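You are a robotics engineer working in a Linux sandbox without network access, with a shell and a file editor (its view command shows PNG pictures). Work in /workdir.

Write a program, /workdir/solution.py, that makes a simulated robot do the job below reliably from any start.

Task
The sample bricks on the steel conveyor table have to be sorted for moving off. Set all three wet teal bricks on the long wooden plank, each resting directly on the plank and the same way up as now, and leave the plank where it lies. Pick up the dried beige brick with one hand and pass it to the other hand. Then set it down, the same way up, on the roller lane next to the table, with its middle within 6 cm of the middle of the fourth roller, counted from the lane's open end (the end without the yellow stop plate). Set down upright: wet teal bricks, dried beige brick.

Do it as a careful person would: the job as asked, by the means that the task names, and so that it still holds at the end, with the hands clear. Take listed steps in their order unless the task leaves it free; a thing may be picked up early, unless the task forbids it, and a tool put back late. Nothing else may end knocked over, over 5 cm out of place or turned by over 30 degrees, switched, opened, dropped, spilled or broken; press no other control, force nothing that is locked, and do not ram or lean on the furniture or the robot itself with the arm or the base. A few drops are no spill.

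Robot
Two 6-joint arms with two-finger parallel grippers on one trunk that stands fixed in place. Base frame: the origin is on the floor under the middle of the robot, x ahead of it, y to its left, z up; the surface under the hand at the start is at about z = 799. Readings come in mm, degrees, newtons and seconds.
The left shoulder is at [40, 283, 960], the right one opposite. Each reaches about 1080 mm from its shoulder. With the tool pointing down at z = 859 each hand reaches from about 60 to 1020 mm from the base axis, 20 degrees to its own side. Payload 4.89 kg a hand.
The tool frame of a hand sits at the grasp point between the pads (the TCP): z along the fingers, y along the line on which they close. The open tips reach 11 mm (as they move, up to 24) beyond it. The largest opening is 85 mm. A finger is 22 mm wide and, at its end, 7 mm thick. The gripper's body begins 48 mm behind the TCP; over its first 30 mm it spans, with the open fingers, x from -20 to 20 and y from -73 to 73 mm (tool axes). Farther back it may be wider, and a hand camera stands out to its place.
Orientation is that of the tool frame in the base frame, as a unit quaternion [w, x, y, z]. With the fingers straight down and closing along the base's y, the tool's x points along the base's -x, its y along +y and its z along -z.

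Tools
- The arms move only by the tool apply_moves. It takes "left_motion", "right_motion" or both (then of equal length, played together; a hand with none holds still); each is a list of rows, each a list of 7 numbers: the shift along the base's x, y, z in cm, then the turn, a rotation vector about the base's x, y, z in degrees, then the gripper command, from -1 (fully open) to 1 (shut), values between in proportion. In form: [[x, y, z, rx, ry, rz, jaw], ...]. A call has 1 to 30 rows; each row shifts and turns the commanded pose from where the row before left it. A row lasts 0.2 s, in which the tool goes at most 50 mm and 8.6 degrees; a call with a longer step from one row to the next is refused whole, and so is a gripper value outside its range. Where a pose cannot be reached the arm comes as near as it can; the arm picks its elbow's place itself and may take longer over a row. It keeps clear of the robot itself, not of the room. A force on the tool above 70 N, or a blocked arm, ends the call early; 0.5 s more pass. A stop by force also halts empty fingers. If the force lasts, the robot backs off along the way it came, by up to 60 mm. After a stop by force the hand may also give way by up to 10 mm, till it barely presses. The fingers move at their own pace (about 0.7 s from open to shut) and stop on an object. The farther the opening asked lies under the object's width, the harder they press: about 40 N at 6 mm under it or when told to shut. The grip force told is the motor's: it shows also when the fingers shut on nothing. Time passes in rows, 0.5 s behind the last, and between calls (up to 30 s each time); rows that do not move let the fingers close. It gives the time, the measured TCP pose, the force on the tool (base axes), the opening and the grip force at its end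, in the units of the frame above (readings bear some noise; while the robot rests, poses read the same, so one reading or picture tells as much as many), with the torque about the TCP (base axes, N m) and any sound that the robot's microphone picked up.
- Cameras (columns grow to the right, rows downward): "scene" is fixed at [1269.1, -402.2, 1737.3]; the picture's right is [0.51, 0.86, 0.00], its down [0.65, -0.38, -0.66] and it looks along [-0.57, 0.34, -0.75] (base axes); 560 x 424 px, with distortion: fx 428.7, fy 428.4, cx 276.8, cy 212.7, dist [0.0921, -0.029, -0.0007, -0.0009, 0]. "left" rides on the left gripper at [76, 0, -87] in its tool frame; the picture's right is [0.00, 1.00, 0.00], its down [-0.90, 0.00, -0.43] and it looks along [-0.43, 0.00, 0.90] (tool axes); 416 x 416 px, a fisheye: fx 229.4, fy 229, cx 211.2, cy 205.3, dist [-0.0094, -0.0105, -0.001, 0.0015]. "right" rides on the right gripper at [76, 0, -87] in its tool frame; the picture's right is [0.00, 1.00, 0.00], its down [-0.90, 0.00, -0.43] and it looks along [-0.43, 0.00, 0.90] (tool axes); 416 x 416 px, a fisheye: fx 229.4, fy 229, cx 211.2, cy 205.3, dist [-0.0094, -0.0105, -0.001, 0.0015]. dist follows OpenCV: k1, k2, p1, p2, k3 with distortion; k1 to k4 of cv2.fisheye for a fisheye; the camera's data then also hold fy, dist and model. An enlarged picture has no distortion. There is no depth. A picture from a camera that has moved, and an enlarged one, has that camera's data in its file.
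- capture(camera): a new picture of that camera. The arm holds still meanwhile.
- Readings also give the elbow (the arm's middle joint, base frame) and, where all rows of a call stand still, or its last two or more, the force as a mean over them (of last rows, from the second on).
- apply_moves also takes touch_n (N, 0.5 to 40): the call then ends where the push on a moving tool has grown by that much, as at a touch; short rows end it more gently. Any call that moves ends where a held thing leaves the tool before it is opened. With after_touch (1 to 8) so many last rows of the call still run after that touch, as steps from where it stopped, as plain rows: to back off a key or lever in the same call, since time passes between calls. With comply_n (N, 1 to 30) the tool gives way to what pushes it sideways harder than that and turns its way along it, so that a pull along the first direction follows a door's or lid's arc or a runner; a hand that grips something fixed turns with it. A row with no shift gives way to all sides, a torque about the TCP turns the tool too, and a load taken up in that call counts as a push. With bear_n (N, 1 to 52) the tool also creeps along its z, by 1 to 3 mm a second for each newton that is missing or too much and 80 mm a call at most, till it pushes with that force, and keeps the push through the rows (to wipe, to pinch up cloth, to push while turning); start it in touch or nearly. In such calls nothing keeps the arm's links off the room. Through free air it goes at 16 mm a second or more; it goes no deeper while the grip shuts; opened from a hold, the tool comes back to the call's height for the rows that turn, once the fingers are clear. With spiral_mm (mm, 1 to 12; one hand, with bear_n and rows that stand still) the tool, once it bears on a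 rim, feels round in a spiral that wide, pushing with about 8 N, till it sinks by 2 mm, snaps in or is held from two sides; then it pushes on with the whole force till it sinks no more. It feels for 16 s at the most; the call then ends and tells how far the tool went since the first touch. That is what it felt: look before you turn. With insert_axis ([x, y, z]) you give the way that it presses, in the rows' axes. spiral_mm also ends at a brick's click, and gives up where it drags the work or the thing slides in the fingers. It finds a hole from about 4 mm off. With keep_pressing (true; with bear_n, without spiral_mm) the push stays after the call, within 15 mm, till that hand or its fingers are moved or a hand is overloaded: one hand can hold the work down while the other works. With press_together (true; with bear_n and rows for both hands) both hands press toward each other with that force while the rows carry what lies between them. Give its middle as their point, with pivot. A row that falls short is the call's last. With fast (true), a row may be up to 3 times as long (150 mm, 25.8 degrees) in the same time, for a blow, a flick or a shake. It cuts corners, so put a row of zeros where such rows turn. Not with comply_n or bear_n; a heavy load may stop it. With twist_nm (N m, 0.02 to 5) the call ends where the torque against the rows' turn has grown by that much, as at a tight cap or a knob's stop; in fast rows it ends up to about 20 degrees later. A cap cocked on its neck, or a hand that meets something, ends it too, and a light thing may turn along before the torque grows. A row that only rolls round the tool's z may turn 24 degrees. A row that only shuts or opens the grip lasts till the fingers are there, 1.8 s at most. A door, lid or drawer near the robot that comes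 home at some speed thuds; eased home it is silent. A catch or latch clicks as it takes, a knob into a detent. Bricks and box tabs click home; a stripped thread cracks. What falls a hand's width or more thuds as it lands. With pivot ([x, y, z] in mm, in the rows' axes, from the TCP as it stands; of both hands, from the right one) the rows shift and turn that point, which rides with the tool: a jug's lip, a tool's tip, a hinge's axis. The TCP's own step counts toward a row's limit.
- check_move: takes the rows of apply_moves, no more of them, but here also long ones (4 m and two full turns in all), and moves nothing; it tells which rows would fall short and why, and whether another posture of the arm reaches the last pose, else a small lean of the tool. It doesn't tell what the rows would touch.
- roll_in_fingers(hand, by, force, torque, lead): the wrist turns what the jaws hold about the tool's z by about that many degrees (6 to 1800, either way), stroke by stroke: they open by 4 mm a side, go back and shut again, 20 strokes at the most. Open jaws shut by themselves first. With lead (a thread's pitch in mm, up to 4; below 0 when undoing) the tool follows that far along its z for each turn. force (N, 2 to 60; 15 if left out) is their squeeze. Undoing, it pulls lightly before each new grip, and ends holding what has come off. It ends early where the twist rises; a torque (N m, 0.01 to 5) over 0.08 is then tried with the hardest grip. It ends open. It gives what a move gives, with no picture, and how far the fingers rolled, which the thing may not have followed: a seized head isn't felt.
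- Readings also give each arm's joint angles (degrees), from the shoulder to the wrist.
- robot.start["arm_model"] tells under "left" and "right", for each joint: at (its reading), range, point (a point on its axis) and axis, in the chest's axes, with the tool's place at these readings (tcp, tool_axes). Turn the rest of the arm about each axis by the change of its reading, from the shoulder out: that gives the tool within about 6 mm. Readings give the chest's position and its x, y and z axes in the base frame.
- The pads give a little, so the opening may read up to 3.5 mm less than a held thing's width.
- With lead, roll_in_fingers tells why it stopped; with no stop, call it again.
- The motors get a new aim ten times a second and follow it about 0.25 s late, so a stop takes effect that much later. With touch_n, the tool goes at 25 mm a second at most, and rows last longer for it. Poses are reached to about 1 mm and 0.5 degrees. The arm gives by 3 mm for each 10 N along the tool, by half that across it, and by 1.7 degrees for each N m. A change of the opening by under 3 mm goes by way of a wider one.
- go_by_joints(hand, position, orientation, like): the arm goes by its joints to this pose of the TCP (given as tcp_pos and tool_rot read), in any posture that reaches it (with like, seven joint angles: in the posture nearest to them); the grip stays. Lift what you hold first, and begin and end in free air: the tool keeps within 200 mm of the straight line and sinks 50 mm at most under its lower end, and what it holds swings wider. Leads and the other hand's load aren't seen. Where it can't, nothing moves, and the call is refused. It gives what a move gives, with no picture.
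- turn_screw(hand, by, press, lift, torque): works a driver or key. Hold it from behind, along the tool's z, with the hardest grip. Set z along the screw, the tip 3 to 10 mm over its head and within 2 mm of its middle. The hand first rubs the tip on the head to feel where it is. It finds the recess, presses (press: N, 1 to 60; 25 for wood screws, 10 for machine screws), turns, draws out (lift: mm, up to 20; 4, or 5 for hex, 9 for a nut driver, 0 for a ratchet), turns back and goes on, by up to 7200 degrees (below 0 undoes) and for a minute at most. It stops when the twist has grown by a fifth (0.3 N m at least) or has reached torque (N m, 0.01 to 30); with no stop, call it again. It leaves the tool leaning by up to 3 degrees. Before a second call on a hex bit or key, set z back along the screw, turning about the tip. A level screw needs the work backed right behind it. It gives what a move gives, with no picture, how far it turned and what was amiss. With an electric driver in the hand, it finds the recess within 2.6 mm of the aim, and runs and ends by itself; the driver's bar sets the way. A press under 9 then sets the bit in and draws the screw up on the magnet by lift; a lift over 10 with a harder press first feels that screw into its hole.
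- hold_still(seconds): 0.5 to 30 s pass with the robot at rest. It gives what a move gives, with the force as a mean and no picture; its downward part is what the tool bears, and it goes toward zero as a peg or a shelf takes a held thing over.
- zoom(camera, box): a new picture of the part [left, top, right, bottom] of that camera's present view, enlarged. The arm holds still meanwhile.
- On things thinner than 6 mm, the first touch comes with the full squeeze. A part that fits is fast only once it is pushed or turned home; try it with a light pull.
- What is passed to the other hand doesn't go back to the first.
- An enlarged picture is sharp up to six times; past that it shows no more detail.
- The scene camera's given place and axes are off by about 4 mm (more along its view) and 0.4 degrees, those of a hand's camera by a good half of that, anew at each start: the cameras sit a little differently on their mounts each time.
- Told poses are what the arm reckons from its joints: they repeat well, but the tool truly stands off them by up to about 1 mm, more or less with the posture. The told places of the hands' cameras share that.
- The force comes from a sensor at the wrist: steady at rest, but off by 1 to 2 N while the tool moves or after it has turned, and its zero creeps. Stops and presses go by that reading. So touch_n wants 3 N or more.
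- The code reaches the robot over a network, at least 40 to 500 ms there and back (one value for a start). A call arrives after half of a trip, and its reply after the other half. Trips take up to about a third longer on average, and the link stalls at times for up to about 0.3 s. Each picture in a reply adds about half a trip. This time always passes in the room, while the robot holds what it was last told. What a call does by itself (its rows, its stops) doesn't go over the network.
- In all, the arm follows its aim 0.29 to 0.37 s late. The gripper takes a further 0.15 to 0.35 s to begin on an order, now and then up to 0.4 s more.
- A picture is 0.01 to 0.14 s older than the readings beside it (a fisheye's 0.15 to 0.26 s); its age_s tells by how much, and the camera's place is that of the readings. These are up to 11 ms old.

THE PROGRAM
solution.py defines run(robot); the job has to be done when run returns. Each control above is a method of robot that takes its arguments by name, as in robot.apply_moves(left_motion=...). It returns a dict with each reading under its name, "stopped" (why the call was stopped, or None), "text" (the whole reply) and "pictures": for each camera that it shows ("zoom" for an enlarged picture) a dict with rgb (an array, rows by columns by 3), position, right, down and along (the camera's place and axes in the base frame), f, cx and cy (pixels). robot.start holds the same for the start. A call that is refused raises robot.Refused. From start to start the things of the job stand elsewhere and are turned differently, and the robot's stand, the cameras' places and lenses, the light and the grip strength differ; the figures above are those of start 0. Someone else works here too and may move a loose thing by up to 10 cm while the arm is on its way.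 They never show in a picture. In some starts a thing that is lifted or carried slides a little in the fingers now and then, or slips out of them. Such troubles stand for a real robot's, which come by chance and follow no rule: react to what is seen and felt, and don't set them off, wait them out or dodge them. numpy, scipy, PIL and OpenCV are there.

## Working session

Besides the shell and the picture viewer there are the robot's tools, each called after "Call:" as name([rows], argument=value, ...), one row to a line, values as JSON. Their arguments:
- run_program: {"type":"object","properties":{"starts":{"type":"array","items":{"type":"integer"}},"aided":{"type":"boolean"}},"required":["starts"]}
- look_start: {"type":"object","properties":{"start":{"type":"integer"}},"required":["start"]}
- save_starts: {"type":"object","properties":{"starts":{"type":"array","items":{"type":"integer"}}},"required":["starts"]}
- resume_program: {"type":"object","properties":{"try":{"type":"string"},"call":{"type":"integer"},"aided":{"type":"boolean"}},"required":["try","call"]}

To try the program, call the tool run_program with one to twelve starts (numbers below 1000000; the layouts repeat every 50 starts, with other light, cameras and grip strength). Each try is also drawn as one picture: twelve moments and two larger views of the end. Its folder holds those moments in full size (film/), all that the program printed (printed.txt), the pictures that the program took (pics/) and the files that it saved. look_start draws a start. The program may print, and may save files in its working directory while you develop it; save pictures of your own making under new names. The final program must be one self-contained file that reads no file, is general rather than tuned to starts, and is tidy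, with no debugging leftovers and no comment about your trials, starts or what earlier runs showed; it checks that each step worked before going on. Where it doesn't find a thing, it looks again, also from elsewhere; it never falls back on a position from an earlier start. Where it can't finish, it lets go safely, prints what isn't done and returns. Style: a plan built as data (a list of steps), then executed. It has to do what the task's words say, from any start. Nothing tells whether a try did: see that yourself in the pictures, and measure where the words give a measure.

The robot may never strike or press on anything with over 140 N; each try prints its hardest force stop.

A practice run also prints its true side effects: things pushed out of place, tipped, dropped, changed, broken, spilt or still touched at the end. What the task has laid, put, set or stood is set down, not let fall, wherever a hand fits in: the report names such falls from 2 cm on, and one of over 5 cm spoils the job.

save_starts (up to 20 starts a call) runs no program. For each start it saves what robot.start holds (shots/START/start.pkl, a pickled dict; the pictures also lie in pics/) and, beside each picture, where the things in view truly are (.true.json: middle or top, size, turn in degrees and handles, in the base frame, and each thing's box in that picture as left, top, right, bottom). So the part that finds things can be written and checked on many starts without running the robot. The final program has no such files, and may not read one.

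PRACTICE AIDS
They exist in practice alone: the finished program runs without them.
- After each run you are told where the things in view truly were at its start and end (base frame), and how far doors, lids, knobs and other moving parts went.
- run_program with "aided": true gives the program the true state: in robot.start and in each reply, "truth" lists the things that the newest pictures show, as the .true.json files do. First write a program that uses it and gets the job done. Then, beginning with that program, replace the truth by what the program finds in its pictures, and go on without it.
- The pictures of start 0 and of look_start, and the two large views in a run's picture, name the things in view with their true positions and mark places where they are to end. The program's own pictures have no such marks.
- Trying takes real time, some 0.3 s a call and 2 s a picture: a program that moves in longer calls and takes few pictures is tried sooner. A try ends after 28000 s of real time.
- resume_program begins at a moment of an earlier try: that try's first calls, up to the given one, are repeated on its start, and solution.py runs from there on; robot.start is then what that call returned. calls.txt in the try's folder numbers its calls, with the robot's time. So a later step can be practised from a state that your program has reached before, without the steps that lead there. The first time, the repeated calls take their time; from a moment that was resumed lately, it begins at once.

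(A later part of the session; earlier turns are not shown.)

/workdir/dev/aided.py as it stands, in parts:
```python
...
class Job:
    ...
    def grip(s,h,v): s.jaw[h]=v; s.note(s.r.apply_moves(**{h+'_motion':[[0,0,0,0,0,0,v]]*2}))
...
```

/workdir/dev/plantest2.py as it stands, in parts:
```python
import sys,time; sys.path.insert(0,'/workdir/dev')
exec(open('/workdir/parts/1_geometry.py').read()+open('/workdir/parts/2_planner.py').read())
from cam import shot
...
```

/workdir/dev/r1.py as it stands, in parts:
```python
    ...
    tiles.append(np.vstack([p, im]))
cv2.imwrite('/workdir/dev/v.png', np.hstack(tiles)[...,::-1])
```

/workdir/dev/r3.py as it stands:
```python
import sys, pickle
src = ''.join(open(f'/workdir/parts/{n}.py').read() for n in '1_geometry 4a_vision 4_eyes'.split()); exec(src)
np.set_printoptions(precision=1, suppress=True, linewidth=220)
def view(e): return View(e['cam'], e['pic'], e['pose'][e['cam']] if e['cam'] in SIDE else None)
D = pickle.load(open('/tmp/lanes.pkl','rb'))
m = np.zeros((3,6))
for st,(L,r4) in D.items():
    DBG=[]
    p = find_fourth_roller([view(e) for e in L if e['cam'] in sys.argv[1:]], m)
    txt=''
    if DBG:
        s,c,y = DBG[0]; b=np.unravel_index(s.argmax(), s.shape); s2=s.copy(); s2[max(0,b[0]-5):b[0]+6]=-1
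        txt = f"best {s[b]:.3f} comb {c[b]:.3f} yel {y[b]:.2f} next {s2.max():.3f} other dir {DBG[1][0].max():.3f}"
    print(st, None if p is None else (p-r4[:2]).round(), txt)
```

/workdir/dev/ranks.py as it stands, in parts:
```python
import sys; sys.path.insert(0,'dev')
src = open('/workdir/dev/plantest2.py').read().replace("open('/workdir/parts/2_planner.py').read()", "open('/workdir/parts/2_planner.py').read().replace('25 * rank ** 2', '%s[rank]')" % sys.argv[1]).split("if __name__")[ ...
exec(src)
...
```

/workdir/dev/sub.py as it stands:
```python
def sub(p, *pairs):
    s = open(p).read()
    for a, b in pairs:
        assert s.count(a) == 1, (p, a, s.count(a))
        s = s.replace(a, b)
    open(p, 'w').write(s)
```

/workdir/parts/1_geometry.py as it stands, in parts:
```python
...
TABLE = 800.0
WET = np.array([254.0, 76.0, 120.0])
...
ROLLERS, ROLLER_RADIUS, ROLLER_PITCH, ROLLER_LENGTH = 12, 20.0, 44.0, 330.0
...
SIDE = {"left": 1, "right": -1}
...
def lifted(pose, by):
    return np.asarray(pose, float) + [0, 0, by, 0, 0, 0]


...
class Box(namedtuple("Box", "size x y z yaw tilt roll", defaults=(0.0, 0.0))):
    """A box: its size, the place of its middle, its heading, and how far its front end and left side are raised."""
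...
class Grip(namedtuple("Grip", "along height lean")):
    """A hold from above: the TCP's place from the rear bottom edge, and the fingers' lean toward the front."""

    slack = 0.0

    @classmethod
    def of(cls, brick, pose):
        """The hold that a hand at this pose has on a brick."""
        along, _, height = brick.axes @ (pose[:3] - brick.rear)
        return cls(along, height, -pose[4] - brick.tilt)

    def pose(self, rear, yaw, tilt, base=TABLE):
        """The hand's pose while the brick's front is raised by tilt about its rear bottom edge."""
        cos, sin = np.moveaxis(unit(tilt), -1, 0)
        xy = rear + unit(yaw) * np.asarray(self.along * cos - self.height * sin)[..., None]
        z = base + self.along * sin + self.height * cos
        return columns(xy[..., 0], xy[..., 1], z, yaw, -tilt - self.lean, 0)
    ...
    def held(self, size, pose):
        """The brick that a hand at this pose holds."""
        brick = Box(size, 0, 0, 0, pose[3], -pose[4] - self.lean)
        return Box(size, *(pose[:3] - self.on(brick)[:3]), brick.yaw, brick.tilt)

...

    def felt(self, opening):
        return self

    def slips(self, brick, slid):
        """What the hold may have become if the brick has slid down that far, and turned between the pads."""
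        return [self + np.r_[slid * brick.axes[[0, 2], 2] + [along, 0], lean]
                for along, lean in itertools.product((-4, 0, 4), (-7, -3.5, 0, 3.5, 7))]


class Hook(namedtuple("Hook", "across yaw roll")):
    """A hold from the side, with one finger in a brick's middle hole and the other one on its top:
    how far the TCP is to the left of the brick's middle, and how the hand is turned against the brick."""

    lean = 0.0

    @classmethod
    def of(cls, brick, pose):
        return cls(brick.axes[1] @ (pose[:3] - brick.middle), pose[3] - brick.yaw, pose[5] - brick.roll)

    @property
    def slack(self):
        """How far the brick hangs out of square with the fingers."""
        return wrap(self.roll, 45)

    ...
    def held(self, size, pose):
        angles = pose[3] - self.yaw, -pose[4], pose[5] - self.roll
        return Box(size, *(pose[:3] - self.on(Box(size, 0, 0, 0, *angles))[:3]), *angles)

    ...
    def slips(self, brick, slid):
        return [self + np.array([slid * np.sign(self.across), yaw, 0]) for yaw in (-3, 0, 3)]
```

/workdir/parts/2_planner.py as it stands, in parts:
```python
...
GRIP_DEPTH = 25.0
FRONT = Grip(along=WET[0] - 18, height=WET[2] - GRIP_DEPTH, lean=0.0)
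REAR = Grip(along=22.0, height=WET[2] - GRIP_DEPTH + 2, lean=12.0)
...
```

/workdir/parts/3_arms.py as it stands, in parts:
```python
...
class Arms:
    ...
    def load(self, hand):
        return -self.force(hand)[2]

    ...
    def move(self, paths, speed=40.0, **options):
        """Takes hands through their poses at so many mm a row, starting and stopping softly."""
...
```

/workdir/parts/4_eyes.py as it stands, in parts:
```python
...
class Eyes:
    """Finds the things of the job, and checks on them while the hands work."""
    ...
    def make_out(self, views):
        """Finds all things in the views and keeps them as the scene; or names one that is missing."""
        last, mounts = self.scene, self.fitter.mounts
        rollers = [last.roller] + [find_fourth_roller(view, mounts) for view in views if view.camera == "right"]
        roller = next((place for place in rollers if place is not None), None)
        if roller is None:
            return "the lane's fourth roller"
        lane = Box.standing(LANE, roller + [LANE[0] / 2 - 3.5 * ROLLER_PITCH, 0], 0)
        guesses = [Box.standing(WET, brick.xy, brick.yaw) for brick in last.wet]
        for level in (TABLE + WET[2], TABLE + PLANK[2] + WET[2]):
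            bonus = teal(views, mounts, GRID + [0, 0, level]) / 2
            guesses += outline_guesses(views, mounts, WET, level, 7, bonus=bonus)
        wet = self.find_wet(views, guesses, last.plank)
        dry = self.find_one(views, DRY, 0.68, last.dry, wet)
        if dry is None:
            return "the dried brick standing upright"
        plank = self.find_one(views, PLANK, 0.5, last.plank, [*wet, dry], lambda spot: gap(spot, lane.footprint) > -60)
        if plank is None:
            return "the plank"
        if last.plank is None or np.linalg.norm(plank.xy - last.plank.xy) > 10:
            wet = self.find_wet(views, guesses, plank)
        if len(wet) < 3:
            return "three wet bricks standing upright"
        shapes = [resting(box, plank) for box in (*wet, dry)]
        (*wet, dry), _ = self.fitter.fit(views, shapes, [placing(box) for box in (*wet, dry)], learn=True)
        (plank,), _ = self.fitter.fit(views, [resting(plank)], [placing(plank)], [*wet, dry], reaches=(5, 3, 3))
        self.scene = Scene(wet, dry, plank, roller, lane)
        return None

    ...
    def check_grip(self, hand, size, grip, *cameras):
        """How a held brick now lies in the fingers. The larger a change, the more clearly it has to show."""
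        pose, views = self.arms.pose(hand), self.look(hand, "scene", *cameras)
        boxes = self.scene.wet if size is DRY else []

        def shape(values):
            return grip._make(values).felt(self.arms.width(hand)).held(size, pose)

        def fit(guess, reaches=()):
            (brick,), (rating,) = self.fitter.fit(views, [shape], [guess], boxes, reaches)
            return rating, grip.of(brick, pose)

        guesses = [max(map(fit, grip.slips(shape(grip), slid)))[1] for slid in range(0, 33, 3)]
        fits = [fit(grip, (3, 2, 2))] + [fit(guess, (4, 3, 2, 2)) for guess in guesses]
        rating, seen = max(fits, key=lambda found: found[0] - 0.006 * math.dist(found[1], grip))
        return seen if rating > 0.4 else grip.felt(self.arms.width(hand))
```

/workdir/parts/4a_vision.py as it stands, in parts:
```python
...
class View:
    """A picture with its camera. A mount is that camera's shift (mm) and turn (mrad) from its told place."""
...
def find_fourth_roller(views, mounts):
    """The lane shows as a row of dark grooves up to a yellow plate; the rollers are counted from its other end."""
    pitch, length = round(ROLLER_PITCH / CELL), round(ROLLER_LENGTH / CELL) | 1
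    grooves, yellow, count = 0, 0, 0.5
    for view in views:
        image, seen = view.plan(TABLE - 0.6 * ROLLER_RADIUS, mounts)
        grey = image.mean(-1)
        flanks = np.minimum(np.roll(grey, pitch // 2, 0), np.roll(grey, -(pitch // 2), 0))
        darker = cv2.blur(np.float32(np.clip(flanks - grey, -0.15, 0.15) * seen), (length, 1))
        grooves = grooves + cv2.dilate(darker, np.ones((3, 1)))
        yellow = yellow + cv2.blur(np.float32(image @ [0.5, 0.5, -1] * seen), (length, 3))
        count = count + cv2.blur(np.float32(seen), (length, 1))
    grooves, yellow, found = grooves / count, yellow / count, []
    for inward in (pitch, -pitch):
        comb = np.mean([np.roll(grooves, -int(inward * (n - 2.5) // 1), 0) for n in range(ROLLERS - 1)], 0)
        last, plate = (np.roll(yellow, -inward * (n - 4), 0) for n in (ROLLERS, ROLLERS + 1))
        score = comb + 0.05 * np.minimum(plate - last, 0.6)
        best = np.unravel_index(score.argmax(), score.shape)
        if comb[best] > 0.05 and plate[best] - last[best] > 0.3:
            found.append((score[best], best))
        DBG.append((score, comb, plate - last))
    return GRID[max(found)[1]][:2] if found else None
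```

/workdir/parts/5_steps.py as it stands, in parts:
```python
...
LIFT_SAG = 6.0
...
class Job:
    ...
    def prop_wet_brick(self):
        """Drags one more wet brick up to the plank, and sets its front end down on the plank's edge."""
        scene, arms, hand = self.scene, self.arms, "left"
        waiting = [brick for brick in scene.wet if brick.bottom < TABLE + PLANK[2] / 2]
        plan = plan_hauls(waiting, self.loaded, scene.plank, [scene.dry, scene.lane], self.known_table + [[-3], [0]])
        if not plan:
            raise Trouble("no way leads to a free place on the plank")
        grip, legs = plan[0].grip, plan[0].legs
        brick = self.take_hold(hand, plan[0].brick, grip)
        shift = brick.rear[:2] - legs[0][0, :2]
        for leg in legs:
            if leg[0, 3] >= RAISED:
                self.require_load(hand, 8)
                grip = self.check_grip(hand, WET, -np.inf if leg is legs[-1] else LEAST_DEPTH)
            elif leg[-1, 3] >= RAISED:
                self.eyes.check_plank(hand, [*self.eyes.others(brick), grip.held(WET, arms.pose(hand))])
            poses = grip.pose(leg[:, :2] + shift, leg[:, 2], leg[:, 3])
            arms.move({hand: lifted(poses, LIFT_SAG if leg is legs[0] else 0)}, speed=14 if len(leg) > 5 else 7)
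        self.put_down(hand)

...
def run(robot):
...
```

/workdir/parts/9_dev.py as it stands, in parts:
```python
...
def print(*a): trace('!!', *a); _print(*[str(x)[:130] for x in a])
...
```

```bash
cd /workdir; python3 - <<'E'
import sys; sys.path.insert(0,'/workdir/dev')
from sub import sub
sub('/workdir/parts/4a_vision.py',
 ("    grooves, yellow, found = grooves / count, yellow / count, []\n", "    grooves, yellow, found = grooves / count, cv2.dilate(yellow / count, np.ones((5, 1))), []\n"),
 ("comb[best] > 0.05 and", "comb[best] > 0.07 and"),
 ("-int(inward * (n - 2.5) // 1)", "-math.floor(inward * (n - 2.5))"))
sub('/workdir/parts/4_eyes.py',
 ("""        rollers = [last.roller] + [find_fourth_roller(view, mounts) for view in views if view.camera == "right"]
        roller = next((place for place in rollers if place is not None), None)
""", """        roller = last.roller
        if roller is None:
            roller = find_fourth_roller([view for view in views if view.camera != "left"], mounts)
"""))
E
python3 -B dev/r3.py right scene | awk '{print $1,$2,$3,$4,$5,$6,$7,$8,$9,$10,$11,$12,$13}' | sed 's/other.*//' | sort -k1,1n | head -50
sed -i '/DBG.append/d' parts/4a_vision.py; python3 -B dev/r3.py right | tr '\n' ' '
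grep -v relax runs/033_start103/trace.txt | cut -c1-200 | sed -n '14,75p'
```

```text
1 [5. 2.] best 0.155 comb 0.125 yel 1.01 next 0.126 
3 [3. 2.] best 0.155 comb 0.125 yel 0.90 next 0.122 
9 [-1. 6.] best 0.154 comb 0.124 yel 0.62 next 0.144 
14 [ 7. -2.] best 0.154 comb 0.124 yel 0.93 next 0.121 
50 [3. 0.] best 0.155 comb 0.125 yel 0.91 next 0.133 
52 [1. 6.] best 0.155 comb 0.125 yel 0.91 next 0.124 
54 [-3. 0.] best 0.155 comb 0.125 yel 0.97 next 0.122 
55 [ 3. -2.] best 0.153 comb 0.123 yel 0.78 next 0.120 
56 [1. 6.] best 0.153 comb 0.123 yel 1.00 next 0.118 
57 [-9. -4.] best 0.145 comb 0.120 yel 0.49 next 0.142 
58 [1. 0.] best 0.152 comb 0.122 yel 0.87 next 0.117 
59 [-5. 6.] best 0.154 comb 0.124 yel 0.68 next 0.129 
60 [ 3. -2.] best 0.150 comb 0.120 yel 0.88 next 0.120 
61 [1. 6.] best 0.155 comb 0.125 yel 0.96 next 0.134 
62 [1. 2.] best 0.153 comb 0.123 yel 1.02 next 0.130 
63 [ 3. -2.] best 0.155 comb 0.126 yel 0.59 next 0.125 
64 [-5. 2.] best 0.154 comb 0.124 yel 1.01 next 0.127 
65 [3. 2.] best 0.157 comb 0.127 yel 0.90 next 0.129 
66 [-5. 0.] best 0.135 comb 0.105 yel 0.98 next 0.104 
67 [3. 2.] best 0.154 comb 0.124 yel 1.01 next 0.120 
68 [1. 6.] best 0.154 comb 0.124 yel 0.83 next 0.129 
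69 [1. 2.] best 0.155 comb 0.125 yel 0.62 next 0.143 
70 [5. 2.] best 0.154 comb 0.124 yel 0.93 next 0.128 
71 [ 5. -4.] best 0.155 comb 0.125 yel 1.05 next 0.120 
72 [5. 2.] best 0.155 comb 0.125 yel 0.78 next 0.129 
73 [7. 4.] best 0.155 comb 0.125 yel 0.71 next 0.120 
74 [1. 2.] best 0.154 comb 0.124 yel 1.04 next 0.117 
75 [ 3. -4.] best 0.153 comb 0.123 yel 0.82 next 0.133 
76 [9. 0.] best 0.157 comb 0.127 yel 1.08 next 0.126 
77 [ 1. -4.] best 0.147 comb 0.117 yel 0.97 next 0.115 
78 [3. 0.] best 0.154 comb 0.124 yel 0.99 next 0.119 
79 [3. 0.] best 0.156 comb 0.126 yel 1.05 next 0.124 
100 [ 3. -4.] best 0.153 comb 0.123 yel 1.01 next 0.119 
102 [9. 2.] best 0.156 comb 0.126 yel 0.84 next 0.129 
103 [-1. 2.] best 0.139 comb 0.109 yel 0.75 next 0.103 
105 [-5. 2.] best 0.144 comb 0.121 yel 0.46 next 0.142 
107 [ 3. -4.] best 0.156 comb 0.126 yel 0.89 next 0.120 
108 [1. 0.] best 0.152 comb 0.122 yel 0.83 next 0.124 
109 [-5. 2.] best 0.153 comb 0.123 yel 0.92 next 0.125 
110 [3. 6.] best 0.155 comb 0.125 yel 1.03 next 0.117 
111 [1. 2.] best 0.154 comb 0.124 yel 1.02 next 0.130 
114 [7. 2.] best 0.155 comb 0.125 yel 1.13 next 0.119 
122 [-3. 2.] best 0.154 comb 0.124 yel 0.77 next 0.137 
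123 [-5. 4.] best 0.151 comb 0.121 yel 0.70 next 0.145 
125 [7. 0.] best 0.155 comb 0.125 yel 0.82 next 0.131 
127 [ 1. -4.] best 0.154 comb 0.124 yel 0.79 next 0.135 
152 [9. 2.] best 0.156 comb 0.126 yel 0.97 next 0.120 
157 [3. 0.] best 0.156 comb 0.126 yel 0.65 next 0.122 
159 [ 3. -2.] best 0.153 comb 0.123 yel 0.74 next 0.119 
14 [11. -2.]  9 [7. 6.]  1 [ 5. -2.]  3 [3. 2.]  57 [ 3. -4.]  58 [-3.  0.]  60 [7. 2.]  61 [9. 6.]  50 [-1.  0.]  54 [9. 0.]  59 [-5.  6.]  62 [1. 2.]  63 [ 3. -2.]  64 [-1.  2.]  65 [3. 2.]  66 [ 7. -4.]  67 [3. 2.]  52 [1. 2.]  55 [ 3. -2.]  56 [9. 6.]  68 [13.  2.]  69 [9. 6.]  70 [-3.  2.]  71 [13. -4.]  73 [7. 4.]  74 [9. 2.]  75 [3. 0.]  76 [9. 0.]  77 [9. 0.]  78 [7. 0.]  102 [ 9. -2.]  105 [ 3. -2.]  107 [ 3. -4.]  108 [9. 4.]  109 [7. 2.]  110 [7. 6.]  111 [1. 2.]  123 [3. 4.]  72 [5. 2.]  79 [-1.  0.]  127 [ 9. -4.]  100 [ 3. -4.]  103 [7. 2.]  114 [15.  2.]  122 [9. 2.]  125 [ 7. -4.]  152 [9. 2.]  157 [ 3. -4.]  159 [3. 2.]     grip left [22.5 96.9 12. ]  true [ 24.1 100.2  10.9]
90 push_wet l [704 428 922  -1 -12   0] F [ -7   1 -20] w 76.0 g 19 | [808 427 883] y-1 t0 in [ 94   1 -59] 
   grip left [22.4 96.9 11.7]  true [22.6 98.5 11.7]
93 push_wet l [779 426 921  -1 -11   0] F [-11   0 -14] w 76.0 g 20 | [883 425 882] y-1 t0 in [ 94   1 -59] 
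114 survey [883.  422.9 882. ] y-1 e2 | [682.3 214.4 860. ] y79 e2 | [694.4 -66.8 860. ] y-10 e3 | [649.3 737.6 856.5] y-67 e1 | [902.9 376.8 811. ] y-1 e2 r4 [ 664. -328.] F0 [-1 -4 -2] [0 0 0]
   plan ['c1367 y214 -101>-93 n7 up49 s0', 'c1539 y-67 -10>-300 n5 up10 s12']
136 close_on l [ 662  107  895 -101    0    0] F [-4  2  2] w 76.0 g 20 | [683 216 860] y79 t0 in [-111    0  -35] 
137 prop_wet l [ 663  107  895 -101    0    0] F [ -3   1 -12] w 76.0 g 19 | [683 216 860] y80 t0 in [-111    0  -35] 
143 prop_wet l [ 522   95  899 -126    0    1] F [-4  1 -7] w 76.0 g 20 | [587 184 860] y54 t0 in [-110    0  -39] 
149 prop_wet l [763  71 901 -65   0   0] F [-6 -5  1] w 76.0 g 20 | [717 170 860] y115 t0 in [-109    0  -41] 
153 prop_wet l [751 104 944 -64 -14   0] F [ -1   0 -22] w 76.0 g 20 | [711 188 872] y116 t6 in [-108    1  -48] 
   grip left [236.3  95.5  -0.2]  true [227.2 122.    7.7]
157 prop_wet l [822 157 955 -39 -14   0] F [ -2  -4 -16] w 76.0 g 20 | [752 215 875] y141 t7 in [-107    1  -56] 
   grip left [232.9 104.  -10.2]  true [227.  128.4   6.7]
162 prop_wet l [854 234 960 -15  -4   1] F [-4 -9 -9] w 76.0 g 20 | [766 258 876] y165 t7 in [-97   0 -78] 
   grip left [229.4 130.   -4. ]  true [228.2 132.5  -3.1]
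!! While trying to prop the second wet brick on the plank: the brick has slid to the finger tips and needs a new grip
182 survey [883.  422.6 882. ] y-1 e2 | [765.1 252.7 875.4] y-15 t7 e3 | [694.1 -67.  860. ] y-10 e4 | [648.7 737.5 856.5] y-67 e1 | [901.8 377.  811. ] y-1 e2 r4 [ 664. -328.] F0 [-1 -9 -1] [0 0 0]
   plan ['c311 y253 -15>-98 n3 up12 s0', 'c1551 y-67 -10>-301 n5 up10 s12']
201 close_on l [867 228 924 -15  -8   0] F [ 1 -3  0] w 76.3 g 20 | [766 256 875] y165 t7 in [-110    1  -35] 
204 prop_wet l [852 233 946 -15 -13   0] F [  7  -2 -16] w 76.0 g 18 | [757 259 886] y165 t12 in [-109    1  -35] 
   grip left [235.6  96.4   0.8]  true [235.3  98.    1.5]
207 prop_wet l [855 281 958  -1 -15   0] F [ -2  -1 -22] w 76.0 g 18 | [760 284 891] y179 t15 in [-110    1  -40] 
   grip left [237.   98.3  -0.6]  true [236.6 100.2  -0.1]
211 prop_wet l [874 282 930  -1  -7   0] F [  2   2 -17] w 76.0 g 19 | [771 284 876] y179 t7 in [-110    1  -41] 
231 survey [883.2 422.9 882. ] y-1 e2 | [770.1 282.2 876. ] y-1 t7 e2 | [694.3 -67.  860. ] y-10 e3 | [648.7 737.7 856.5] y-67 e1 | [901.5 377.1 811. ] y-1 e2 r4 [ 664. -328.] F0 [-1 -5 -1] [0 0 0]
247 close_on l [663 285 900  -1 -20   0] F [0 0 0] w 76.0 g 20 | [771 284 876] y179 t7 in [ 94   1 -58] 
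250 push_wet l [674 285 918  -1 -11   0] F [ -3  -1 -12] w 76.0 g 20 | [777 284 881] y179 t1 in [ 94   0 -56] 
   grip left [23.3 96.4 10.6]  true [24.5 98.5 10.4]
253 push_wet l [724 284 920  -1 -11   0] F [-14   2  -7] w 76.0 g 20 | [827 282 882] y179 t0 in [ 94   0 -56] 
   grip left [23.8 96.9 10.5]  true [24.5 98.2 10.6]
256 push_wet l [778 282 920  -1 -11   0] F [-14   0  -5] w 76.0 g 20 | [880 280 882] y179 t0 in [ 94   0 -56] 
276 survey [883.7 422.8 882. ] y-1 e2 | [880.3 278.3 882. ] y-2 e2 | [694.2 -66.9 860. ] y-10 e3 | [649.  737.8 856.5] y-67 e1 | [902.8 377.2 811. ] y-1 e2 r4 [ 664. -328.] F0 [ 0 -4 -1] [0 0 0]
   plan ['c1557 y-67 -10>-301 n5 up10 s12']
294 close_on l [803 -83 897 -10 -12   0] F [-1  0  1] w 76.0 g 19 | [696 -64 860] y-10 t0 in [-114    0  -13] 
295 prop_wet l [803 -83 897 -10 -12   0] F [ -3   1 -13] w 76.0 g 20 | [696 -64 860] y-10 t0 in [-114    0  -14] 
301 prop_wet l [698 116 902  39 -12   0] F [ 5 -4 -7] w 76.0 g 20 | [614  49 860] y39 t0 in [-114    0  -18] 
307 prop_wet l [498 222 903  94 -12   0] F [  3 -17  -4] w 76.0 g 20 | [507 114 860] y94 t0 in [-115   -1  -20] 
313 prop_wet l [657 264 903  51 -12   0] F [ 2  6 -8] w 76.0 g 20 | [588 179 860] y51 t0 in [-116    0  -19] 
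319 prop_wet l [784  82 903  -1 -12   0] F [-11   4  -1] w 76.0 g 20 | [675  84 860] y-1 t0 in [-116    1  -20] 
323 prop_wet l [761  80 943  -1 -26   0] F [  6   1 -16] w 76.0 g 20 | [661  83 881] y-2 t10 in [-117    1  -12] 
   grip left [237.1 100.6  15.2]  true [236.6 103.8  16. ]
326 prop_wet l [811  80 959  -1 -29   0] F [ -6   1 -23] w 76.0 g 20 | [701  82 877] y-1 t8 in [-136    0  -18] 
   grip left [246.2 125.8  21.4]  true [248.  125.6  21. ]
328 prop_wet l [816  79 990  -1 -34   0] F [0 0 1] w 41.2 g 1 | [705  81 871] y-1 t5 in [-159    1  -35] STOP stopped in row 7 (left hand): the held thing left the tool; the commanded pose is now the 
!! While trying to prop the third wet brick on the plank: stopped in row 7 (left hand): the held thing left the tool; the commanded pose is now the measured one
330 release l [816  80 990  -1 -34   0] F [0 0 1] w 16.1 g 0 | [705  81 871] y-1 t5 in [-159    0  -36] 
332 release l [ 792   79 1028   -1  -34    0] F [-1  0  0] w 16.1 g 0 | [705  81 871] y-1 t5 in [-160    1  -81] 
334 release l [ 788   80 1052   -1  -34    0] F [0 1 0] w 16.1 g 0 | [705  81 871] y-1 t5 in [-170    0 -104] 
345 survey [703.9  79.8 871.7] y-1 t5 e2 | [883.6 423.  882. ] y-1 e2 | [880.2 278.5 882. ] y-2 e2 | [648.9 737.8 856.5] y-67 e1 | [901.7 377.6 811. ] y-1 e3 r4 [ 664. -328.] F0 [-1 -4 -1] [0 0 0]
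364 close_on l [598  83 899  -1 -17   0] F [0 0 4] w 76.0 g 20 | [705  82 871] y-1 t5 in [ 94   2 -59] 
366 push_wet l [604  84 914  -1 -11   0] F [ -5  -1 -19] w 76.0 g 20 | [709  82 879] y-1 t2 in [ 96   0 -55] 
   grip left [23.5 96.9  9.3]  true [23.5 99.1  9.2]
370 push_wet l [689  81 921  -1  -9   0] F [-12   0 -12] w 76.0 g 20 | [792  79 882] y-1 t0 in [ 95   0 -55] 
   grip left [23.9 97.5  8.8]  true [24.3 99.   9.2]
373 push_wet l [774  79 921  -1  -9   0] F [-14   0  -8] w 76.0 g 20 | [877  78 882] y-1 t0 in [ 96   1 -55] 
394 survey [883.7 423.1 882. ] y-1 e2 | [876.2  76.1 882. ] y-1 e2 | [880.7 278.5 882. ] y-2 e2 | [648.6 737.6 856.5] y-67 e1 | [903.  377.3 811. ] y-1 e2 r4 [ 664. -328.] F0 [-1 -4  0] [0 0 0]
413 close_on l [641 755 894 -67 -27   0] F [-3 -2  3] w 71.3 g 20 | [648 738 856] y113 t0 in [ -1   0 -42] 
417 pinch_dr l [648 745 944 -67  -8   1] F [ 1 -1 -1] w 14.3 g 2 | [651 735 856] y113 t0 in [ -3  -2 -89] STOP stopped in row 21 (left hand): the held thing left the tool; the commanded pose is now th
!! While trying to pick up the dried brick: stopped in row 21 (left hand): the held thing left the tool; the commanded pose is now the measured one
420 release l [648 744 945 -67  -8   1] F [ 1 -1 -1] w 16.1 g 0 | [651 735 856] y113 t0 in [ -3  -1 -89] 
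422 release l [645 749 990 -67  -8   1] F [ 0 -1 -1] w 16.1 g 0 | [651 735 856] y113 t0 in [  -4   -1 -135] 
```

```bash
cd /workdir; python3 - <<'E'
import sys; sys.path.insert(0,'/workdir/dev')
from sub import sub
sub('/workdir/parts/4a_vision.py',
 ("    grooves, yellow, found = grooves / count, cv2.dilate(yellow / count, np.ones((5, 1))), []\n", "    grooves, yellow, found = grooves / count, yellow / count, []\n"),
 ("        last, plate = (np.roll(yellow, -inward * (n - 4), 0) for n in (ROLLERS, ROLLERS + 1))\n",
  "        last, plate = (np.roll(yellow, -round(inward * (n - 4)), 0) for n in (ROLLERS, ROLLERS + 0.8))\n"),
 ("            found.append((score[best], best))\n", "            found.append((score[best], best))\n        DBG.append((score, comb, plate - last))\n"))
sub('/workdir/parts/1_geometry.py',
 ("    def felt(self, opening):\n        return self\n", "    def felt(self, pose, opening):\n        return self\n"),
 ("    def felt(self, opening):\n        \"\"\"A brick that", "    def felt(self, pose, opening):\n        \"\"\"A brick that"),
 ('class Hook(namedtuple', '''class Drag(Grip):
    """A hold from above on a brick whose rear edge stays on the table."""

    def felt(self, pose, opening):
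        """The hand's height tells the brick's tilt, and so how the fingers lean against it."""
        rise = math.asin(min((pose[2] - TABLE) / math.hypot(self.along, self.height), 1))
        return self._replace(lean=-pose[4] - math.degrees(rise - math.atan2(self.height, self.along)))


class Hook(namedtuple'''))
sub('/workdir/parts/2_planner.py', ("FRONT = Grip(", "FRONT = Drag("))
sub('/workdir/parts/4_eyes.py',
 ("grip._make(values).felt(self.arms.width(hand))", "grip._make(values).felt(pose, self.arms.width(hand))"),
 ("else grip.felt(self.arms.width(hand))", "else grip.felt(pose, self.arms.width(hand))"))
E
python3 -B dev/r3.py right scene | awk '{print $1, $2,$3,$4, $(NF-9)-$(NF-3)}' | tr '\n' ';'; sed -i '/DBG.append/d' parts/4a_vision.py
cat > dev/gd.py <<'E'
"""replay wet front-grip checks with and without the table constraint"""
import sys, glob, pickle
from multiprocessing import Pool
src = ''.join(open(f'/workdir/parts/{n}.py').read() for n in '1_geometry 2_planner 4a_vision 4_eyes'.split()); exec(src)
cv2.setNumThreads(1); np.set_printoptions(precision=1, suppress=True, linewidth=200)
def view(e): return View(e['cam'], e['pic'], e['pose'][e['cam']] if e['cam'] in SIDE else None)
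class A:
    def pose(s, h): return s.e['pose'][h]
    def width(s, h): return s.e['width'][h]
def one(run):
    L = pickle.load(open(run + '/log.pkl', 'rb'))['log']; a = A(); E = Eyes(None, a); out = []
    E.make_out([view(x) for x in L[:6]])
    last = None
    for k, e in enumerate(L):
        if e['tag'] == 'survey': last = None
        if e['tag'] != 'check_grip' or e['cam'] != 'left' or abs(e['width']['left'] - 76) > 1.5: continue
        p = e['pose']['left']; tr = [t for x in L[k:k+2] for t in x['truth'] or [] if t['name'] == 'wet brick']
        t = min(tr, key=lambda t: np.linalg.norm(t['centre'] - p[:3]))
        T = Box(WET, *t['centre'], p[3], t['tilt']); true = Grip.of(T, p)
        if true.along < 150: continue
        a.e = e; E.look = lambda *c: [view(x) for x in L[k:k+2]]
        slant = 12 * round((-p[4] - 14) / 12) if last is None else slant
        g0 = (236, 95 + slant / 6, slant) if last is None else last
        r = [np.array(E.check_grip('left', WET, c(*g0))) - true for c in (Grip, Drag)]
        last = tuple(true)
        out.append((run[-12:], round(e['t']), np.array(g0), np.array(true), *r))
    return out
if __name__ == '__main__':
    runs = [r for p in sys.argv[1:] for r in sorted(glob.glob(f'/workdir/runs/{p}*'))]
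    with Pool(2) as P: R = sum(P.map(one, runs, 1), [])
    for r in R:
        if max(abs(r[4]).max(), abs(r[5]).max()) > 4 or abs(r[2] - r[3]).max() > 6: print(*r)
    for i in (4, 5): X = np.abs([r[i] for r in R]); print(len(R), X.mean(0), X.max(0))
E
python3 -B dev/gd.py 032 033
```

```text
14 [ 7. -2.] 0.039;9 [-1. 6.] best 0.025;1 [5. 2.] best 0.035;3 [3. 2.] best 0.034;57 [-5. -4.] best 0.03;58 [1. 0.] best 0.04;60 [ 3. -2.] 0.037;61 [1. 6.] best 0.035;50 [3. 0.] best 0.033;54 [-3. 0.] best 0.039;59 [-5. 6.] best 0.033;62 [1. 2.] best 0.038;63 [ 3. -2.] 0.031;64 [-5. 2.] best 0.039;65 [3. 2.] best 0.035;66 [-5. 0.] best 0.034;67 [3. 2.] best 0.039;52 [1. 6.] best 0.038;55 [ 3. -2.] 0.038;56 [1. 6.] best 0.037;68 [1. 6.] best 0.037;69 [1. 2.] best 0.018;70 [5. 2.] best 0.038;71 [ 5. -4.] 0.036;73 [7. 4.] best 0.036;74 [1. 2.] best 0.039;75 [ 3. -4.] 0.033;76 [9. 0.] best 0.036;77 [ 1. -4.] 0.036;78 [3. 0.] best 0.042;102 [9. 2.] best 0.037;105 [-5. 2.] best 0.033;107 [ 3. -4.] 0.04;108 [1. 0.] best 0.037;109 [-5. 2.] best 0.034;110 [3. 6.] best 0.04;111 [1. 2.] best 0.032;123 [3. 0.] best 0.031;72 [5. 2.] best 0.041;79 [3. 0.] best 0.04;127 [ 1. -4.] 0.036;100 [ 3. -4.] 0.039;103 [-1. 2.] best 0.039;114 [7. 2.] best 0.039;122 [-3. 2.] best 0.028;125 [7. 0.] best 0.033;152 [9. 2.] best 0.038;157 [3. 0.] best 0.032;159 [ 3. -2.] 0.041;032_start105 43 [237.5  99.9   1.4] [245.6 114.7   5.9] [-3.  -2.2 -0. ] [-2.3 -2.  -0.3]
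032_start105 139 [239.9  98.1   1.4] [242.7 106.5   2.8] [-0.2 -3.4 -0.8] [ 0.1 -3.4 -1.1]
032_start105 244 [236.  97.  12.] [238.3 103.3  13.9] [ 1.3 -3.6  4.6] [ 0.6 -2.8 -0.7]
032_start105 248 [238.3 103.3  13.9] [251.1 133.9  28.1] [-10.5 -31.4 -15.5] [-13.9 -16.   -4.5]
032_start127 172 [236.  95.   0.] [235.8  97.1   1.1] [ 1.5 -1.7 -0.2] [5.  0.2 0.4]
033_start103 153 [236.  95.   0.] [227.2 122.    7.7] [-0.2 -1.7 -0.2] [-1.6 -1.3 -0.1]
033_start103 157 [227.2 122.    7.7] [227.  128.4   6.7] [-0.2 -0.8  0.1] [ 0.1 -0.9 -0.2]
033_start103 162 [227.  128.4   6.7] [228.2 132.5  -3.1] [-0.4 -1.   0. ] [ 1.4 -2.5 -0.9]
033_start103 323 [236.  97.  12.] [236.6 103.8  16. ] [ 0.3 -5.  -1.2] [ 0.4 -4.9 -1.2]
033_start103 326 [236.6 103.8  16. ] [247.  125.7  21. ] [-0.9  0.6  0.8] [ 1.  -0.4 -0. ]
033_start125 311 [236.  95.   0.] [233.7 102.7   3.7] [ 0.6 -0.7  0.3] [ 0.9 -0.8  0.1]
82 [1.2 2.  0.7] [10.5 31.4 15.5]
82 [1.3 1.7 0.5] [13.9 16.   4.5]
```

```bash
cd /workdir; cat > dev/gd2.py <<'E'
"""ratings of the candidates in wet front-grip checks"""
import sys; sys.argv = sys.argv[:1] + sys.argv[1:]
exec(open('/workdir/dev/gd.py').read().split('def one')[0])
def one(run):
    L = pickle.load(open(run + '/log.pkl', 'rb'))['log']; a = A(); E = Eyes(None, a); out = []
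    last = None; buf = []
    for k, e in enumerate(L):
        if e['tag'] == 'survey':
            last = None; buf.append(e)
            if e['cam'] == 'scene':
                if len(buf) == 6: E.make_out([view(x) for x in buf])
                buf = []
        if e['tag'] != 'check_grip' or e['cam'] != 'left' or abs(e['width']['left'] - 76) > 1.5: continue
        p = e['pose']['left']; tr = [t for x in L[k:k+2] for t in x['truth'] or [] if t['name'] == 'wet brick']
        t = min(tr, key=lambda t: np.linalg.norm(t['centre'] - p[:3]))
        T = Box(WET, *t['centre'], p[3], t['tilt']); true = Grip.of(T, p)
        if true.along < 150: continue
        slant = 12 * round((-p[4] - 14) / 12) if last is None else slant
        grip = Drag(*((236, 95 + slant / 6, slant) if last is None else last)); last = tuple(true)
        views = [view(x) for x in L[k:k+2]]
        shape = lambda v: grip._make(v).felt(p, 76).held(WET, p)
        def fit(guess, reaches=()):
            (b,), (r,) = E.fitter.fit(views, [shape], [guess], [], reaches); return r, grip.of(b, p)
        guesses = [max(map(fit, [g + [d, 0, 0] for g in grip.slips(shape(grip), s)[7:8] for d in (-8, -4, 0, 4, 8)]))[1] for s in range(0, 39, 3)]
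        fits = [fit(grip, (3, 2, 2))] + [fit(g, (4, 3, 2, 2)) for g in guesses]
        good = max([(r, math.dist(g, grip)) for r, g in fits if abs(g.height - true.height) < 5.5], default=(0, 0))
        bad = max([(r, math.dist(g, grip)) for r, g in fits if abs(g.height - true.height) > 8], default=(0, 0))
        out.append((run[-12:], round(e['t']), np.array(true), good, bad))
    return out
if __name__ == '__main__':
    runs = [r for p in sys.argv[1:] for r in sorted(glob.glob(f'/workdir/runs/{p}*'))]
    with Pool(2) as P: R = sum(P.map(one, runs, 1), [])
    for r in R:
        if r[3][0] - r[4][0] < 0.12 or r[3][1] > 6: print(*r[:3], 'good %.2f d%.0f' % r[3], 'bad %.2f d%.0f' % r[4])
    print(len(R), np.median([r[3][0] - r[4][0] for r in R]))
E
python3 -B dev/gd2.py 032 033
```

```text
032_start105 43 [245.6 114.7   5.9] good 0.70 d15 bad 0.59 d9
032_start105 139 [242.7 106.5   2.8] good 0.63 d6 bad 0.52 d10
032_start105 244 [238.3 103.3  13.9] good 0.64 d5 bad 0.54 d24
032_start105 248 [251.1 133.9  28.1] good 0.65 d38 bad 0.62 d21
032_start127 177 [236.4  97.4   1. ] good 0.57 d2 bad 0.54 d24
032_start127 199 [235.7  97.7   1.6] good 0.60 d1 bad 0.51 d23
033_start103 153 [227.2 122.    7.7] good 0.70 d29 bad 0.52 d22
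033_start103 162 [228.2 132.5  -3.1] good 0.79 d11 bad 0.40 d17
033_start103 326 [247.  125.7  21. ] good 0.69 d24 bad 0.60 d16
033_start114 252 [237.4  96.2   1. ] good 0.56 d5 bad 0.47 d15
033_start125 311 [233.7 102.7   3.7] good 0.74 d7 bad 0.43 d22
82 0.26970203803758297
```

```bash
cd /workdir; python3 - <<'E'
import sys; sys.path.insert(0,'/workdir/dev')
from sub import sub
sub('/workdir/parts/1_geometry.py',
 ('''    slack = 0.0

    @classmethod
    def of(cls, brick, pose):
        """The hold that''', '''    slack = 0.0
    doubt = 0.006  # by how much better the pictures have to fit for each mm that the hold is seen to have changed

    @classmethod
    def of(cls, brick, pose):
        """The hold that'''),
 ('''    """A hold from above on a brick whose rear edge stays on the table."""

''', '''    """A hold from above on a brick whose rear edge stays on the table."""

    doubt = 0.002

'''),
 ('''math.atan2(self.height, self.along)))

''', '''math.atan2(self.height, self.along)))

    def slips(self, brick, slid):
        return [self + np.array([along, slid, 0]) for along in range(-12, 19, 5)]

'''),
 ("    lean = 0.0\n\n", "    lean, doubt = 0.0, Grip.doubt\n\n"))
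sub('/workdir/parts/4_eyes.py', ("found[0] - 0.006 * math.dist", "found[0] - grip.doubt * math.dist"))
sub('/workdir/parts/5_steps.py',
 ('''            poses = grip.pose(leg[:, :2] + shift, leg[:, 2], leg[:, 3])
            arms.move({hand: lifted(poses, LIFT_SAG if leg is legs[0] else 0)}, speed=14 if len(leg) > 5 else 7)
''', '''            poses = grip.pose(leg[:, :2] + shift, leg[:, 2], leg[:, 3])
            arms.move({hand: lifted(poses, LIFT_SAG if leg is legs[0] else 0)}, speed=14 if len(leg) > 5 else 7)
'''))
E
python3 -B dev/gd.py 032 033; grep -h 'prop_wet' runs/033*/trace.txt | awk '{print}' | grep -v STOP | cut -c1-130 | sed -n '1,75p'
```

```text
032_start105 43 [237.5  99.9   1.4] [245.6 114.7   5.9] [-3.  -2.2 -0. ] [-2.5 -2.3 -0.4]
032_start105 139 [239.9  98.1   1.4] [242.7 106.5   2.8] [-0.2 -3.4 -0.8] [ 0.1 -3.4 -1.1]
032_start105 244 [236.  97.  12.] [238.3 103.3  13.9] [ 1.3 -3.6  4.6] [ 0.4 -2.7 -0.7]
032_start105 248 [238.3 103.3  13.9] [251.1 133.9  28.1] [-10.5 -31.4 -15.5] [-13.7 -16.   -4.5]
032_start127 48 [236.  95.   0.] [235.9  96.    0.6] [ 0.8 -1.5 -0.2] [5.2 0.3 0.1]
033_start103 153 [236.  95.   0.] [227.2 122.    7.7] [-0.2 -1.7 -0.2] [-2.2 -0.9 -0. ]
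033_start103 157 [227.2 122.    7.7] [227.  128.4   6.7] [-0.2 -0.8  0.1] [ 0.1 -0.8 -0.2]
033_start103 162 [227.  128.4   6.7] [228.2 132.5  -3.1] [-0.4 -1.   0. ] [ 1.4 -2.5 -0.9]
033_start103 323 [236.  97.  12.] [236.6 103.8  16. ] [ 0.3 -5.  -1.2] [ 0.3 -4.8 -1.2]
033_start103 326 [236.6 103.8  16. ] [247.  125.7  21. ] [-0.9  0.6  0.8] [ 1.  -0.4 -0. ]
033_start125 311 [236.  95.   0.] [233.7 102.7   3.7] [ 0.6 -0.7  0.3] [ 0.8 -0.8  0.1]
82 [1.2 2.  0.7] [10.5 31.4 15.5]
82 [1.3 1.7 0.5] [13.7 16.   4.5]
30 prop_wet l [689 363 896  13   0   0] F [  7   2 -14] w 76.0 g 25 | [581 338 860] y-167 t0 in [-111   -1  -35] 
33 prop_wet l [772 310 896   0   1   0] F [ -7   0 -15] w 76.0 g 25 | [661 310 860] y180 t0 in [-110    0  -39] 
37 prop_wet l [748 312 952   1 -15   0] F [ -2  -3 -23] w 76.0 g 25 | [649 311 889] y-179 t14 in [-112    0  -36] 
40 prop_wet l [804 311 949   0 -14   0] F [ -6   0 -23] w 76.0 g 25 | [704 311 887] y180 t13 in [-112   -1  -36] 
43 prop_wet l [825 311 923   0  -7   0] F [ -2   4 -22] w 76.0 g 25 | [718 311 873] y-180 t6 in [-112    0  -36] 
128 prop_wet l [636  37 895 -27   0   0] F [  4   2 -14] w 76.0 g 25 | [537  87 860] y-27 t0 in [-111    0  -35] 
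133 prop_wet l [775 140 897   0   0   0] F [ -9   0 -12] w 76.0 g 25 | [664 141 860] y0 t0 in [-110    0  -37] 
137 prop_wet l [749 142 952   0 -14   0] F [ -4   0 -25] w 76.0 g 25 | [650 142 889] y0 t14 in [-111    0  -37] 
140 prop_wet l [807 142 950   0 -14   0] F [ -4   4 -23] w 76.0 g 25 | [707 142 887] y0 t13 in [-112   -1  -38] 
143 prop_wet l [827 141 923   0  -6   0] F [ -5   2 -17] w 76.0 g 25 | [720 142 873] y0 t6 in [-112    0  -39] 
227 prop_wet l [740 -84 895   3   0   0] F [ -2   3 -13] w 76.0 g 25 | [630 -90 860] y-177 t0 in [-110    0  -35] 
232 prop_wet l [654  30 897  29   0  -1] F [-9 -3 -8] w 76.0 g 25 | [558 -24 860] y-151 t0 in [-110    0  -38] 
237 prop_wet l [777 -49 899  -1   0   0] F [-9  5 -8] w 76.0 g 25 | [667 -48 860] y179 t0 in [-110    0  -39] 
241 prop_wet l [752 -49 951  -1 -14   0] F [ -2  -3 -23] w 76.0 g 25 | [654 -48 888] y179 t13 in [-110    0  -38] 
243 prop_wet l [804 -50 950   0 -14   0] F [ -5   2 -24] w 76.0 g 25 | [705 -50 886] y180 t13 in [-111    0  -39] 
246 prop_wet l [824 -50 926   0  -6   0] F [ -5  -1 -16] w 76.0 g 25 | [718 -50 873] y180 t6 in [-111   -1  -40] 
31 prop_wet l [726 528 896  29   0   0] F [  1   0 -10] w 76.0 g 20 | [631 475 860] y29 t0 in [-109    0  -37] 
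35 prop_wet l [788 428 898  -1   0   0] F [  5   6 -11] w 76.0 g 20 | [679 430 860] y-1 t0 in [-109    1  -38] 
39 prop_wet l [755 425 948  -1 -14   0] F [ -4   2 -23] w 76.0 g 20 | [658 428 886] y-1 t13 in [-109    1  -38] 
42 prop_wet l [814 426 952  -1 -15   0] F [ -6   1 -24] w 76.0 g 20 | [716 428 886] y-1 t13 in [-112    1  -39] 
45 prop_wet l [835 426 929  -1  -8   0] F [ -9   2 -18] w 76.0 g 20 | [729 428 873] y-1 t6 in [-113    1  -40] 
137 prop_wet l [ 663  107  895 -101    0    0] F [ -3   1 -12] w 76.0 g 19 | [683 216 860] y80 t0 in [-111    0  -35] 
143 prop_wet l [ 522   95  899 -126    0    1] F [-4  1 -7] w 76.0 g 20 | [587 184 860] y54 t0 in [-110    0  -39] 
149 prop_wet l [763  71 901 -65   0   0] F [-6 -5  1] w 76.0 g 20 | [717 170 860] y115 t0 in [-109    0  -41] 
153 prop_wet l [751 104 944 -64 -14   0] F [ -1   0 -22] w 76.0 g 20 | [711 188 872] y116 t6 in [-108    1  -48] 
157 prop_wet l [822 157 955 -39 -14   0] F [ -2  -4 -16] w 76.0 g 20 | [752 215 875] y141 t7 in [-107    1  -56] 
162 prop_wet l [854 234 960 -15  -4   1] F [-4 -9 -9] w 76.0 g 20 | [766 258 876] y165 t7 in [-97   0 -78] 
204 prop_wet l [852 233 946 -15 -13   0] F [  7  -2 -16] w 76.0 g 18 | [757 259 886] y165 t12 in [-109    1  -35] 
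207 prop_wet l [855 281 958  -1 -15   0] F [ -2  -1 -22] w 76.0 g 18 | [760 284 891] y179 t15 in [-110    1  -40] 
211 prop_wet l [874 282 930  -1  -7   0] F [  2   2 -17] w 76.0 g 19 | [771 284 876] y179 t7 in [-110    1  -41] 
295 prop_wet l [803 -83 897 -10 -12   0] F [ -3   1 -13] w 76.0 g 20 | [696 -64 860] y-10 t0 in [-114    0  -14] 
301 prop_wet l [698 116 902  39 -12   0] F [ 5 -4 -7] w 76.0 g 20 | [614  49 860] y39 t0 in [-114    0  -18] 
307 prop_wet l [498 222 903  94 -12   0] F [  3 -17  -4] w 76.0 g 20 | [507 114 860] y94 t0 in [-115   -1  -20] 
313 prop_wet l [657 264 903  51 -12   0] F [ 2  6 -8] w 76.0 g 20 | [588 179 860] y51 t0 in [-116    0  -19] 
319 prop_wet l [784  82 903  -1 -12   0] F [-11   4  -1] w 76.0 g 20 | [675  84 860] y-1 t0 in [-116    1  -20] 
323 prop_wet l [761  80 943  -1 -26   0] F [  6   1 -16] w 76.0 g 20 | [661  83 881] y-2 t10 in [-117    1  -12] 
326 prop_wet l [811  80 959  -1 -29   0] F [ -6   1 -23] w 76.0 g 20 | [701  82 877] y-1 t8 in [-136    0  -18] 
32 prop_wet l [638 629 895  38   0   0] F [  3   0 -18] w 76.0 g 41 | [551 561 860] y-142 t0 in [-110    0  -35] 
34 prop_wet l [655 643 895  37   0   0] F [ -6  -5 -20] w 76.0 g 41 | [567 576 860] y-143 t0 in [-110    0  -35] 
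38 prop_wet l [634 626 947  37 -14   0] F [ -3  -1 -24] w 76.0 g 41 | [555 566 887] y-143 t13 in [-112    0  -33] 
42 prop_wet l [672 557 951  16 -14   0] F [  7   0 -18] w 76.0 g 41 | [577 530 889] y-164 t14 in [-111    0  -35] 
46 prop_wet l [703 504 945   2 -13   0] F [ -3  -2 -23] w 76.0 g 41 | [603 501 886] y-178 t12 in [-111    0  -34] 
49 prop_wet l [725 506 920   2  -7   0] F [-9  2 -8] w 76.0 g 41 | [619 503 873] y-178 t6 in [-111    1  -34] 
139 prop_wet l [670 358 894  -3   0   0] F [  2  -3 -20] w 76.0 g 41 | [559 364 860] y177 t0 in [-111    0  -35] 
141 prop_wet l [681 376 895   1   0   0] F [ -4  -4 -14] w 76.0 g 42 | [570 373 860] y-178 t0 in [-111    0  -35] 
145 prop_wet l [654 374 950   1 -14   0] F [  1   3 -21] w 76.0 g 40 | [555 372 889] y-179 t14 in [-111    0  -35] 
148 prop_wet l [710 376 946   1 -13   0] F [ -5   2 -24] w 76.0 g 41 | [610 373 887] y-179 t13 in [-110    0  -35] 
152 prop_wet l [733 377 921   1  -7   0] F [ -2   2 -22] w 76.0 g 41 | [627 374 873] y-179 t6 in [-111    0  -36] 
242 prop_wet l [579  32 895 -89   0   0] F [  3  -4 -12] w 76.0 g 41 | [578 142 860] y91 t0 in [-110    0  -35] 
248 prop_wet l [669  12 896 -61   0   0] F [ 1 -7 -6] w 76.0 g 41 | [617 109 860] y118 t0 in [-110    1  -36] 
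252 prop_wet l [653  40 947 -61 -14   0] F [  0  -3 -20] w 76.0 g 40 | [605 127 887] y119 t13 in [-111    0  -34] 
256 prop_wet l [715  90 957 -38 -14   0] F [ -2   4 -26] w 76.0 g 40 | [639 150 892] y141 t15 in [-110    0  -39] 
259 prop_wet l [753 158 954 -17 -13   0] F [  3   1 -19] w 76.0 g 41 | [659 186 890] y163 t15 in [-110    0  -41] 
263 prop_wet l [760 226 951   1 -12   0] F [  5   1 -20] w 76.0 g 40 | [661 223 888] y-179 t14 in [-110    0  -41] 
266 prop_wet l [775 226 928   1  -6   0] F [  0   3 -12] w 76.0 g 41 | [670 224 876] y-179 t7 in [-109    0  -41] 
35 prop_wet l [680 295 895   0   0   0] F [  1   0 -14] w 76.0 g 35 | [570 295 860] y0 t0 in [-110    0  -35] 
37 prop_wet l [682 286 895  -2   0   0] F [ -6   0 -15] w 76.0 g 35 | [572 290 860] y-2 t0 in [-110   -1  -36] 
41 prop_wet l [658 288 954  -2 -14   0] F [ -1   0 -22] w 76.0 g 36 | [560 291 891] y-2 t15 in [-110    0  -37] 
44 prop_wet l [711 285 949  -2 -13   0] F [ -2   2 -25] w 76.0 g 35 | [612 289 888] y-2 t13 in [-110    0  -37] 
47 prop_wet l [732 284 921  -2  -5   0] F [ -1  -3 -18] w 76.0 g 36 | [626 288 873] y-2 t6 in [-110    0  -38] 
141 prop_wet l [616 405 895 -88   0   0] F [  0  -3 -19] w 76.0 g 36 | [612 515 860] y92 t0 in [-110    0  -35] 
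147 prop_wet l [ 425  334  896 -122    0    0] F [  2   7 -22] w 76.0 g 36 | [484 427 860] y58 t0 in [-110    0  -37] 
153 prop_wet l [520 209 898 -84   0   0] F [-4 -4 -3] w 76.0 g 36 | [508 319 860] y96 t0 in [-110    0  -38] 
159 prop_wet l [608 382 899 -51   0   0] F [  5  -6 -16] w 76.0 g 36 | [539 467 860] y129 t0 in [-110    0  -39] 
165 prop_wet l [694 558 900  -2   0   0] F [-9 -4 -5] w 76.0 g 36 | [585 562 860] y178 t0 in [-109    0  -41] 
169 prop_wet l [668 556 948  -3 -14   0] F [ -1  -1 -25] w 76.0 g 36 | [570 562 886] y177 t12 in [-110    1  -36] 
172 prop_wet l [719 555 952  -1 -14   0] F [  0  -6 -24] w 76.0 g 36 | [622 557 888] y179 t13 in [-110    0  -38] 
176 prop_wet l [739 554 924  -1  -7   0] F [  1  -8 -21] w 76.0 g 36 | [635 556 873] y179 t6 in [-109    0  -38] 
271 prop_wet l [ 508  -77  894 -130    0    0] F [ -4  -2 -18] w 76.0 g 36 | [580   8 860] y-130 t0 in [-111    0  -34] 
277 prop_wet l [ 286 -134  896 -149    1    0] F [  5   4 -16] w 76.0 g 35 | [381 -77 860] y-148 t0 in [-110    0  -37] 
282 prop_wet l [ 410 -119  898 -125    0    0] F [ -4  -1 -19] w 76.0 g 36 | [474 -28 860] y-125 t0 in [-111    0  -38] 
287 prop_wet l [ 428  -94  948 -125  -14    0] F [ -4  -2 -17] w 76.0 g 36 | [485 -13 887] y-125 t13 in [-111    0  -35] 
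290 prop_wet l [ 470  -76  950 -117  -14    0] F [ -6  -6 -14] w 76.0 g 36 | [514  12 888] y-117 t13 in [-111    1  -36] 
294 prop_wet l [ 459  -98  899 -116   -1    0] F [  4  -3 -16] w 76.0 g 36 | [508   0 860] y-116 t0 in [-111    1  -37] 
298 prop_wet l [ 595 -115  899  -82    0    0] F [-7 -6  2] w 76.0 g 36 | [581  -6 860] y-83 t0 in [-110    1  -38] 
```

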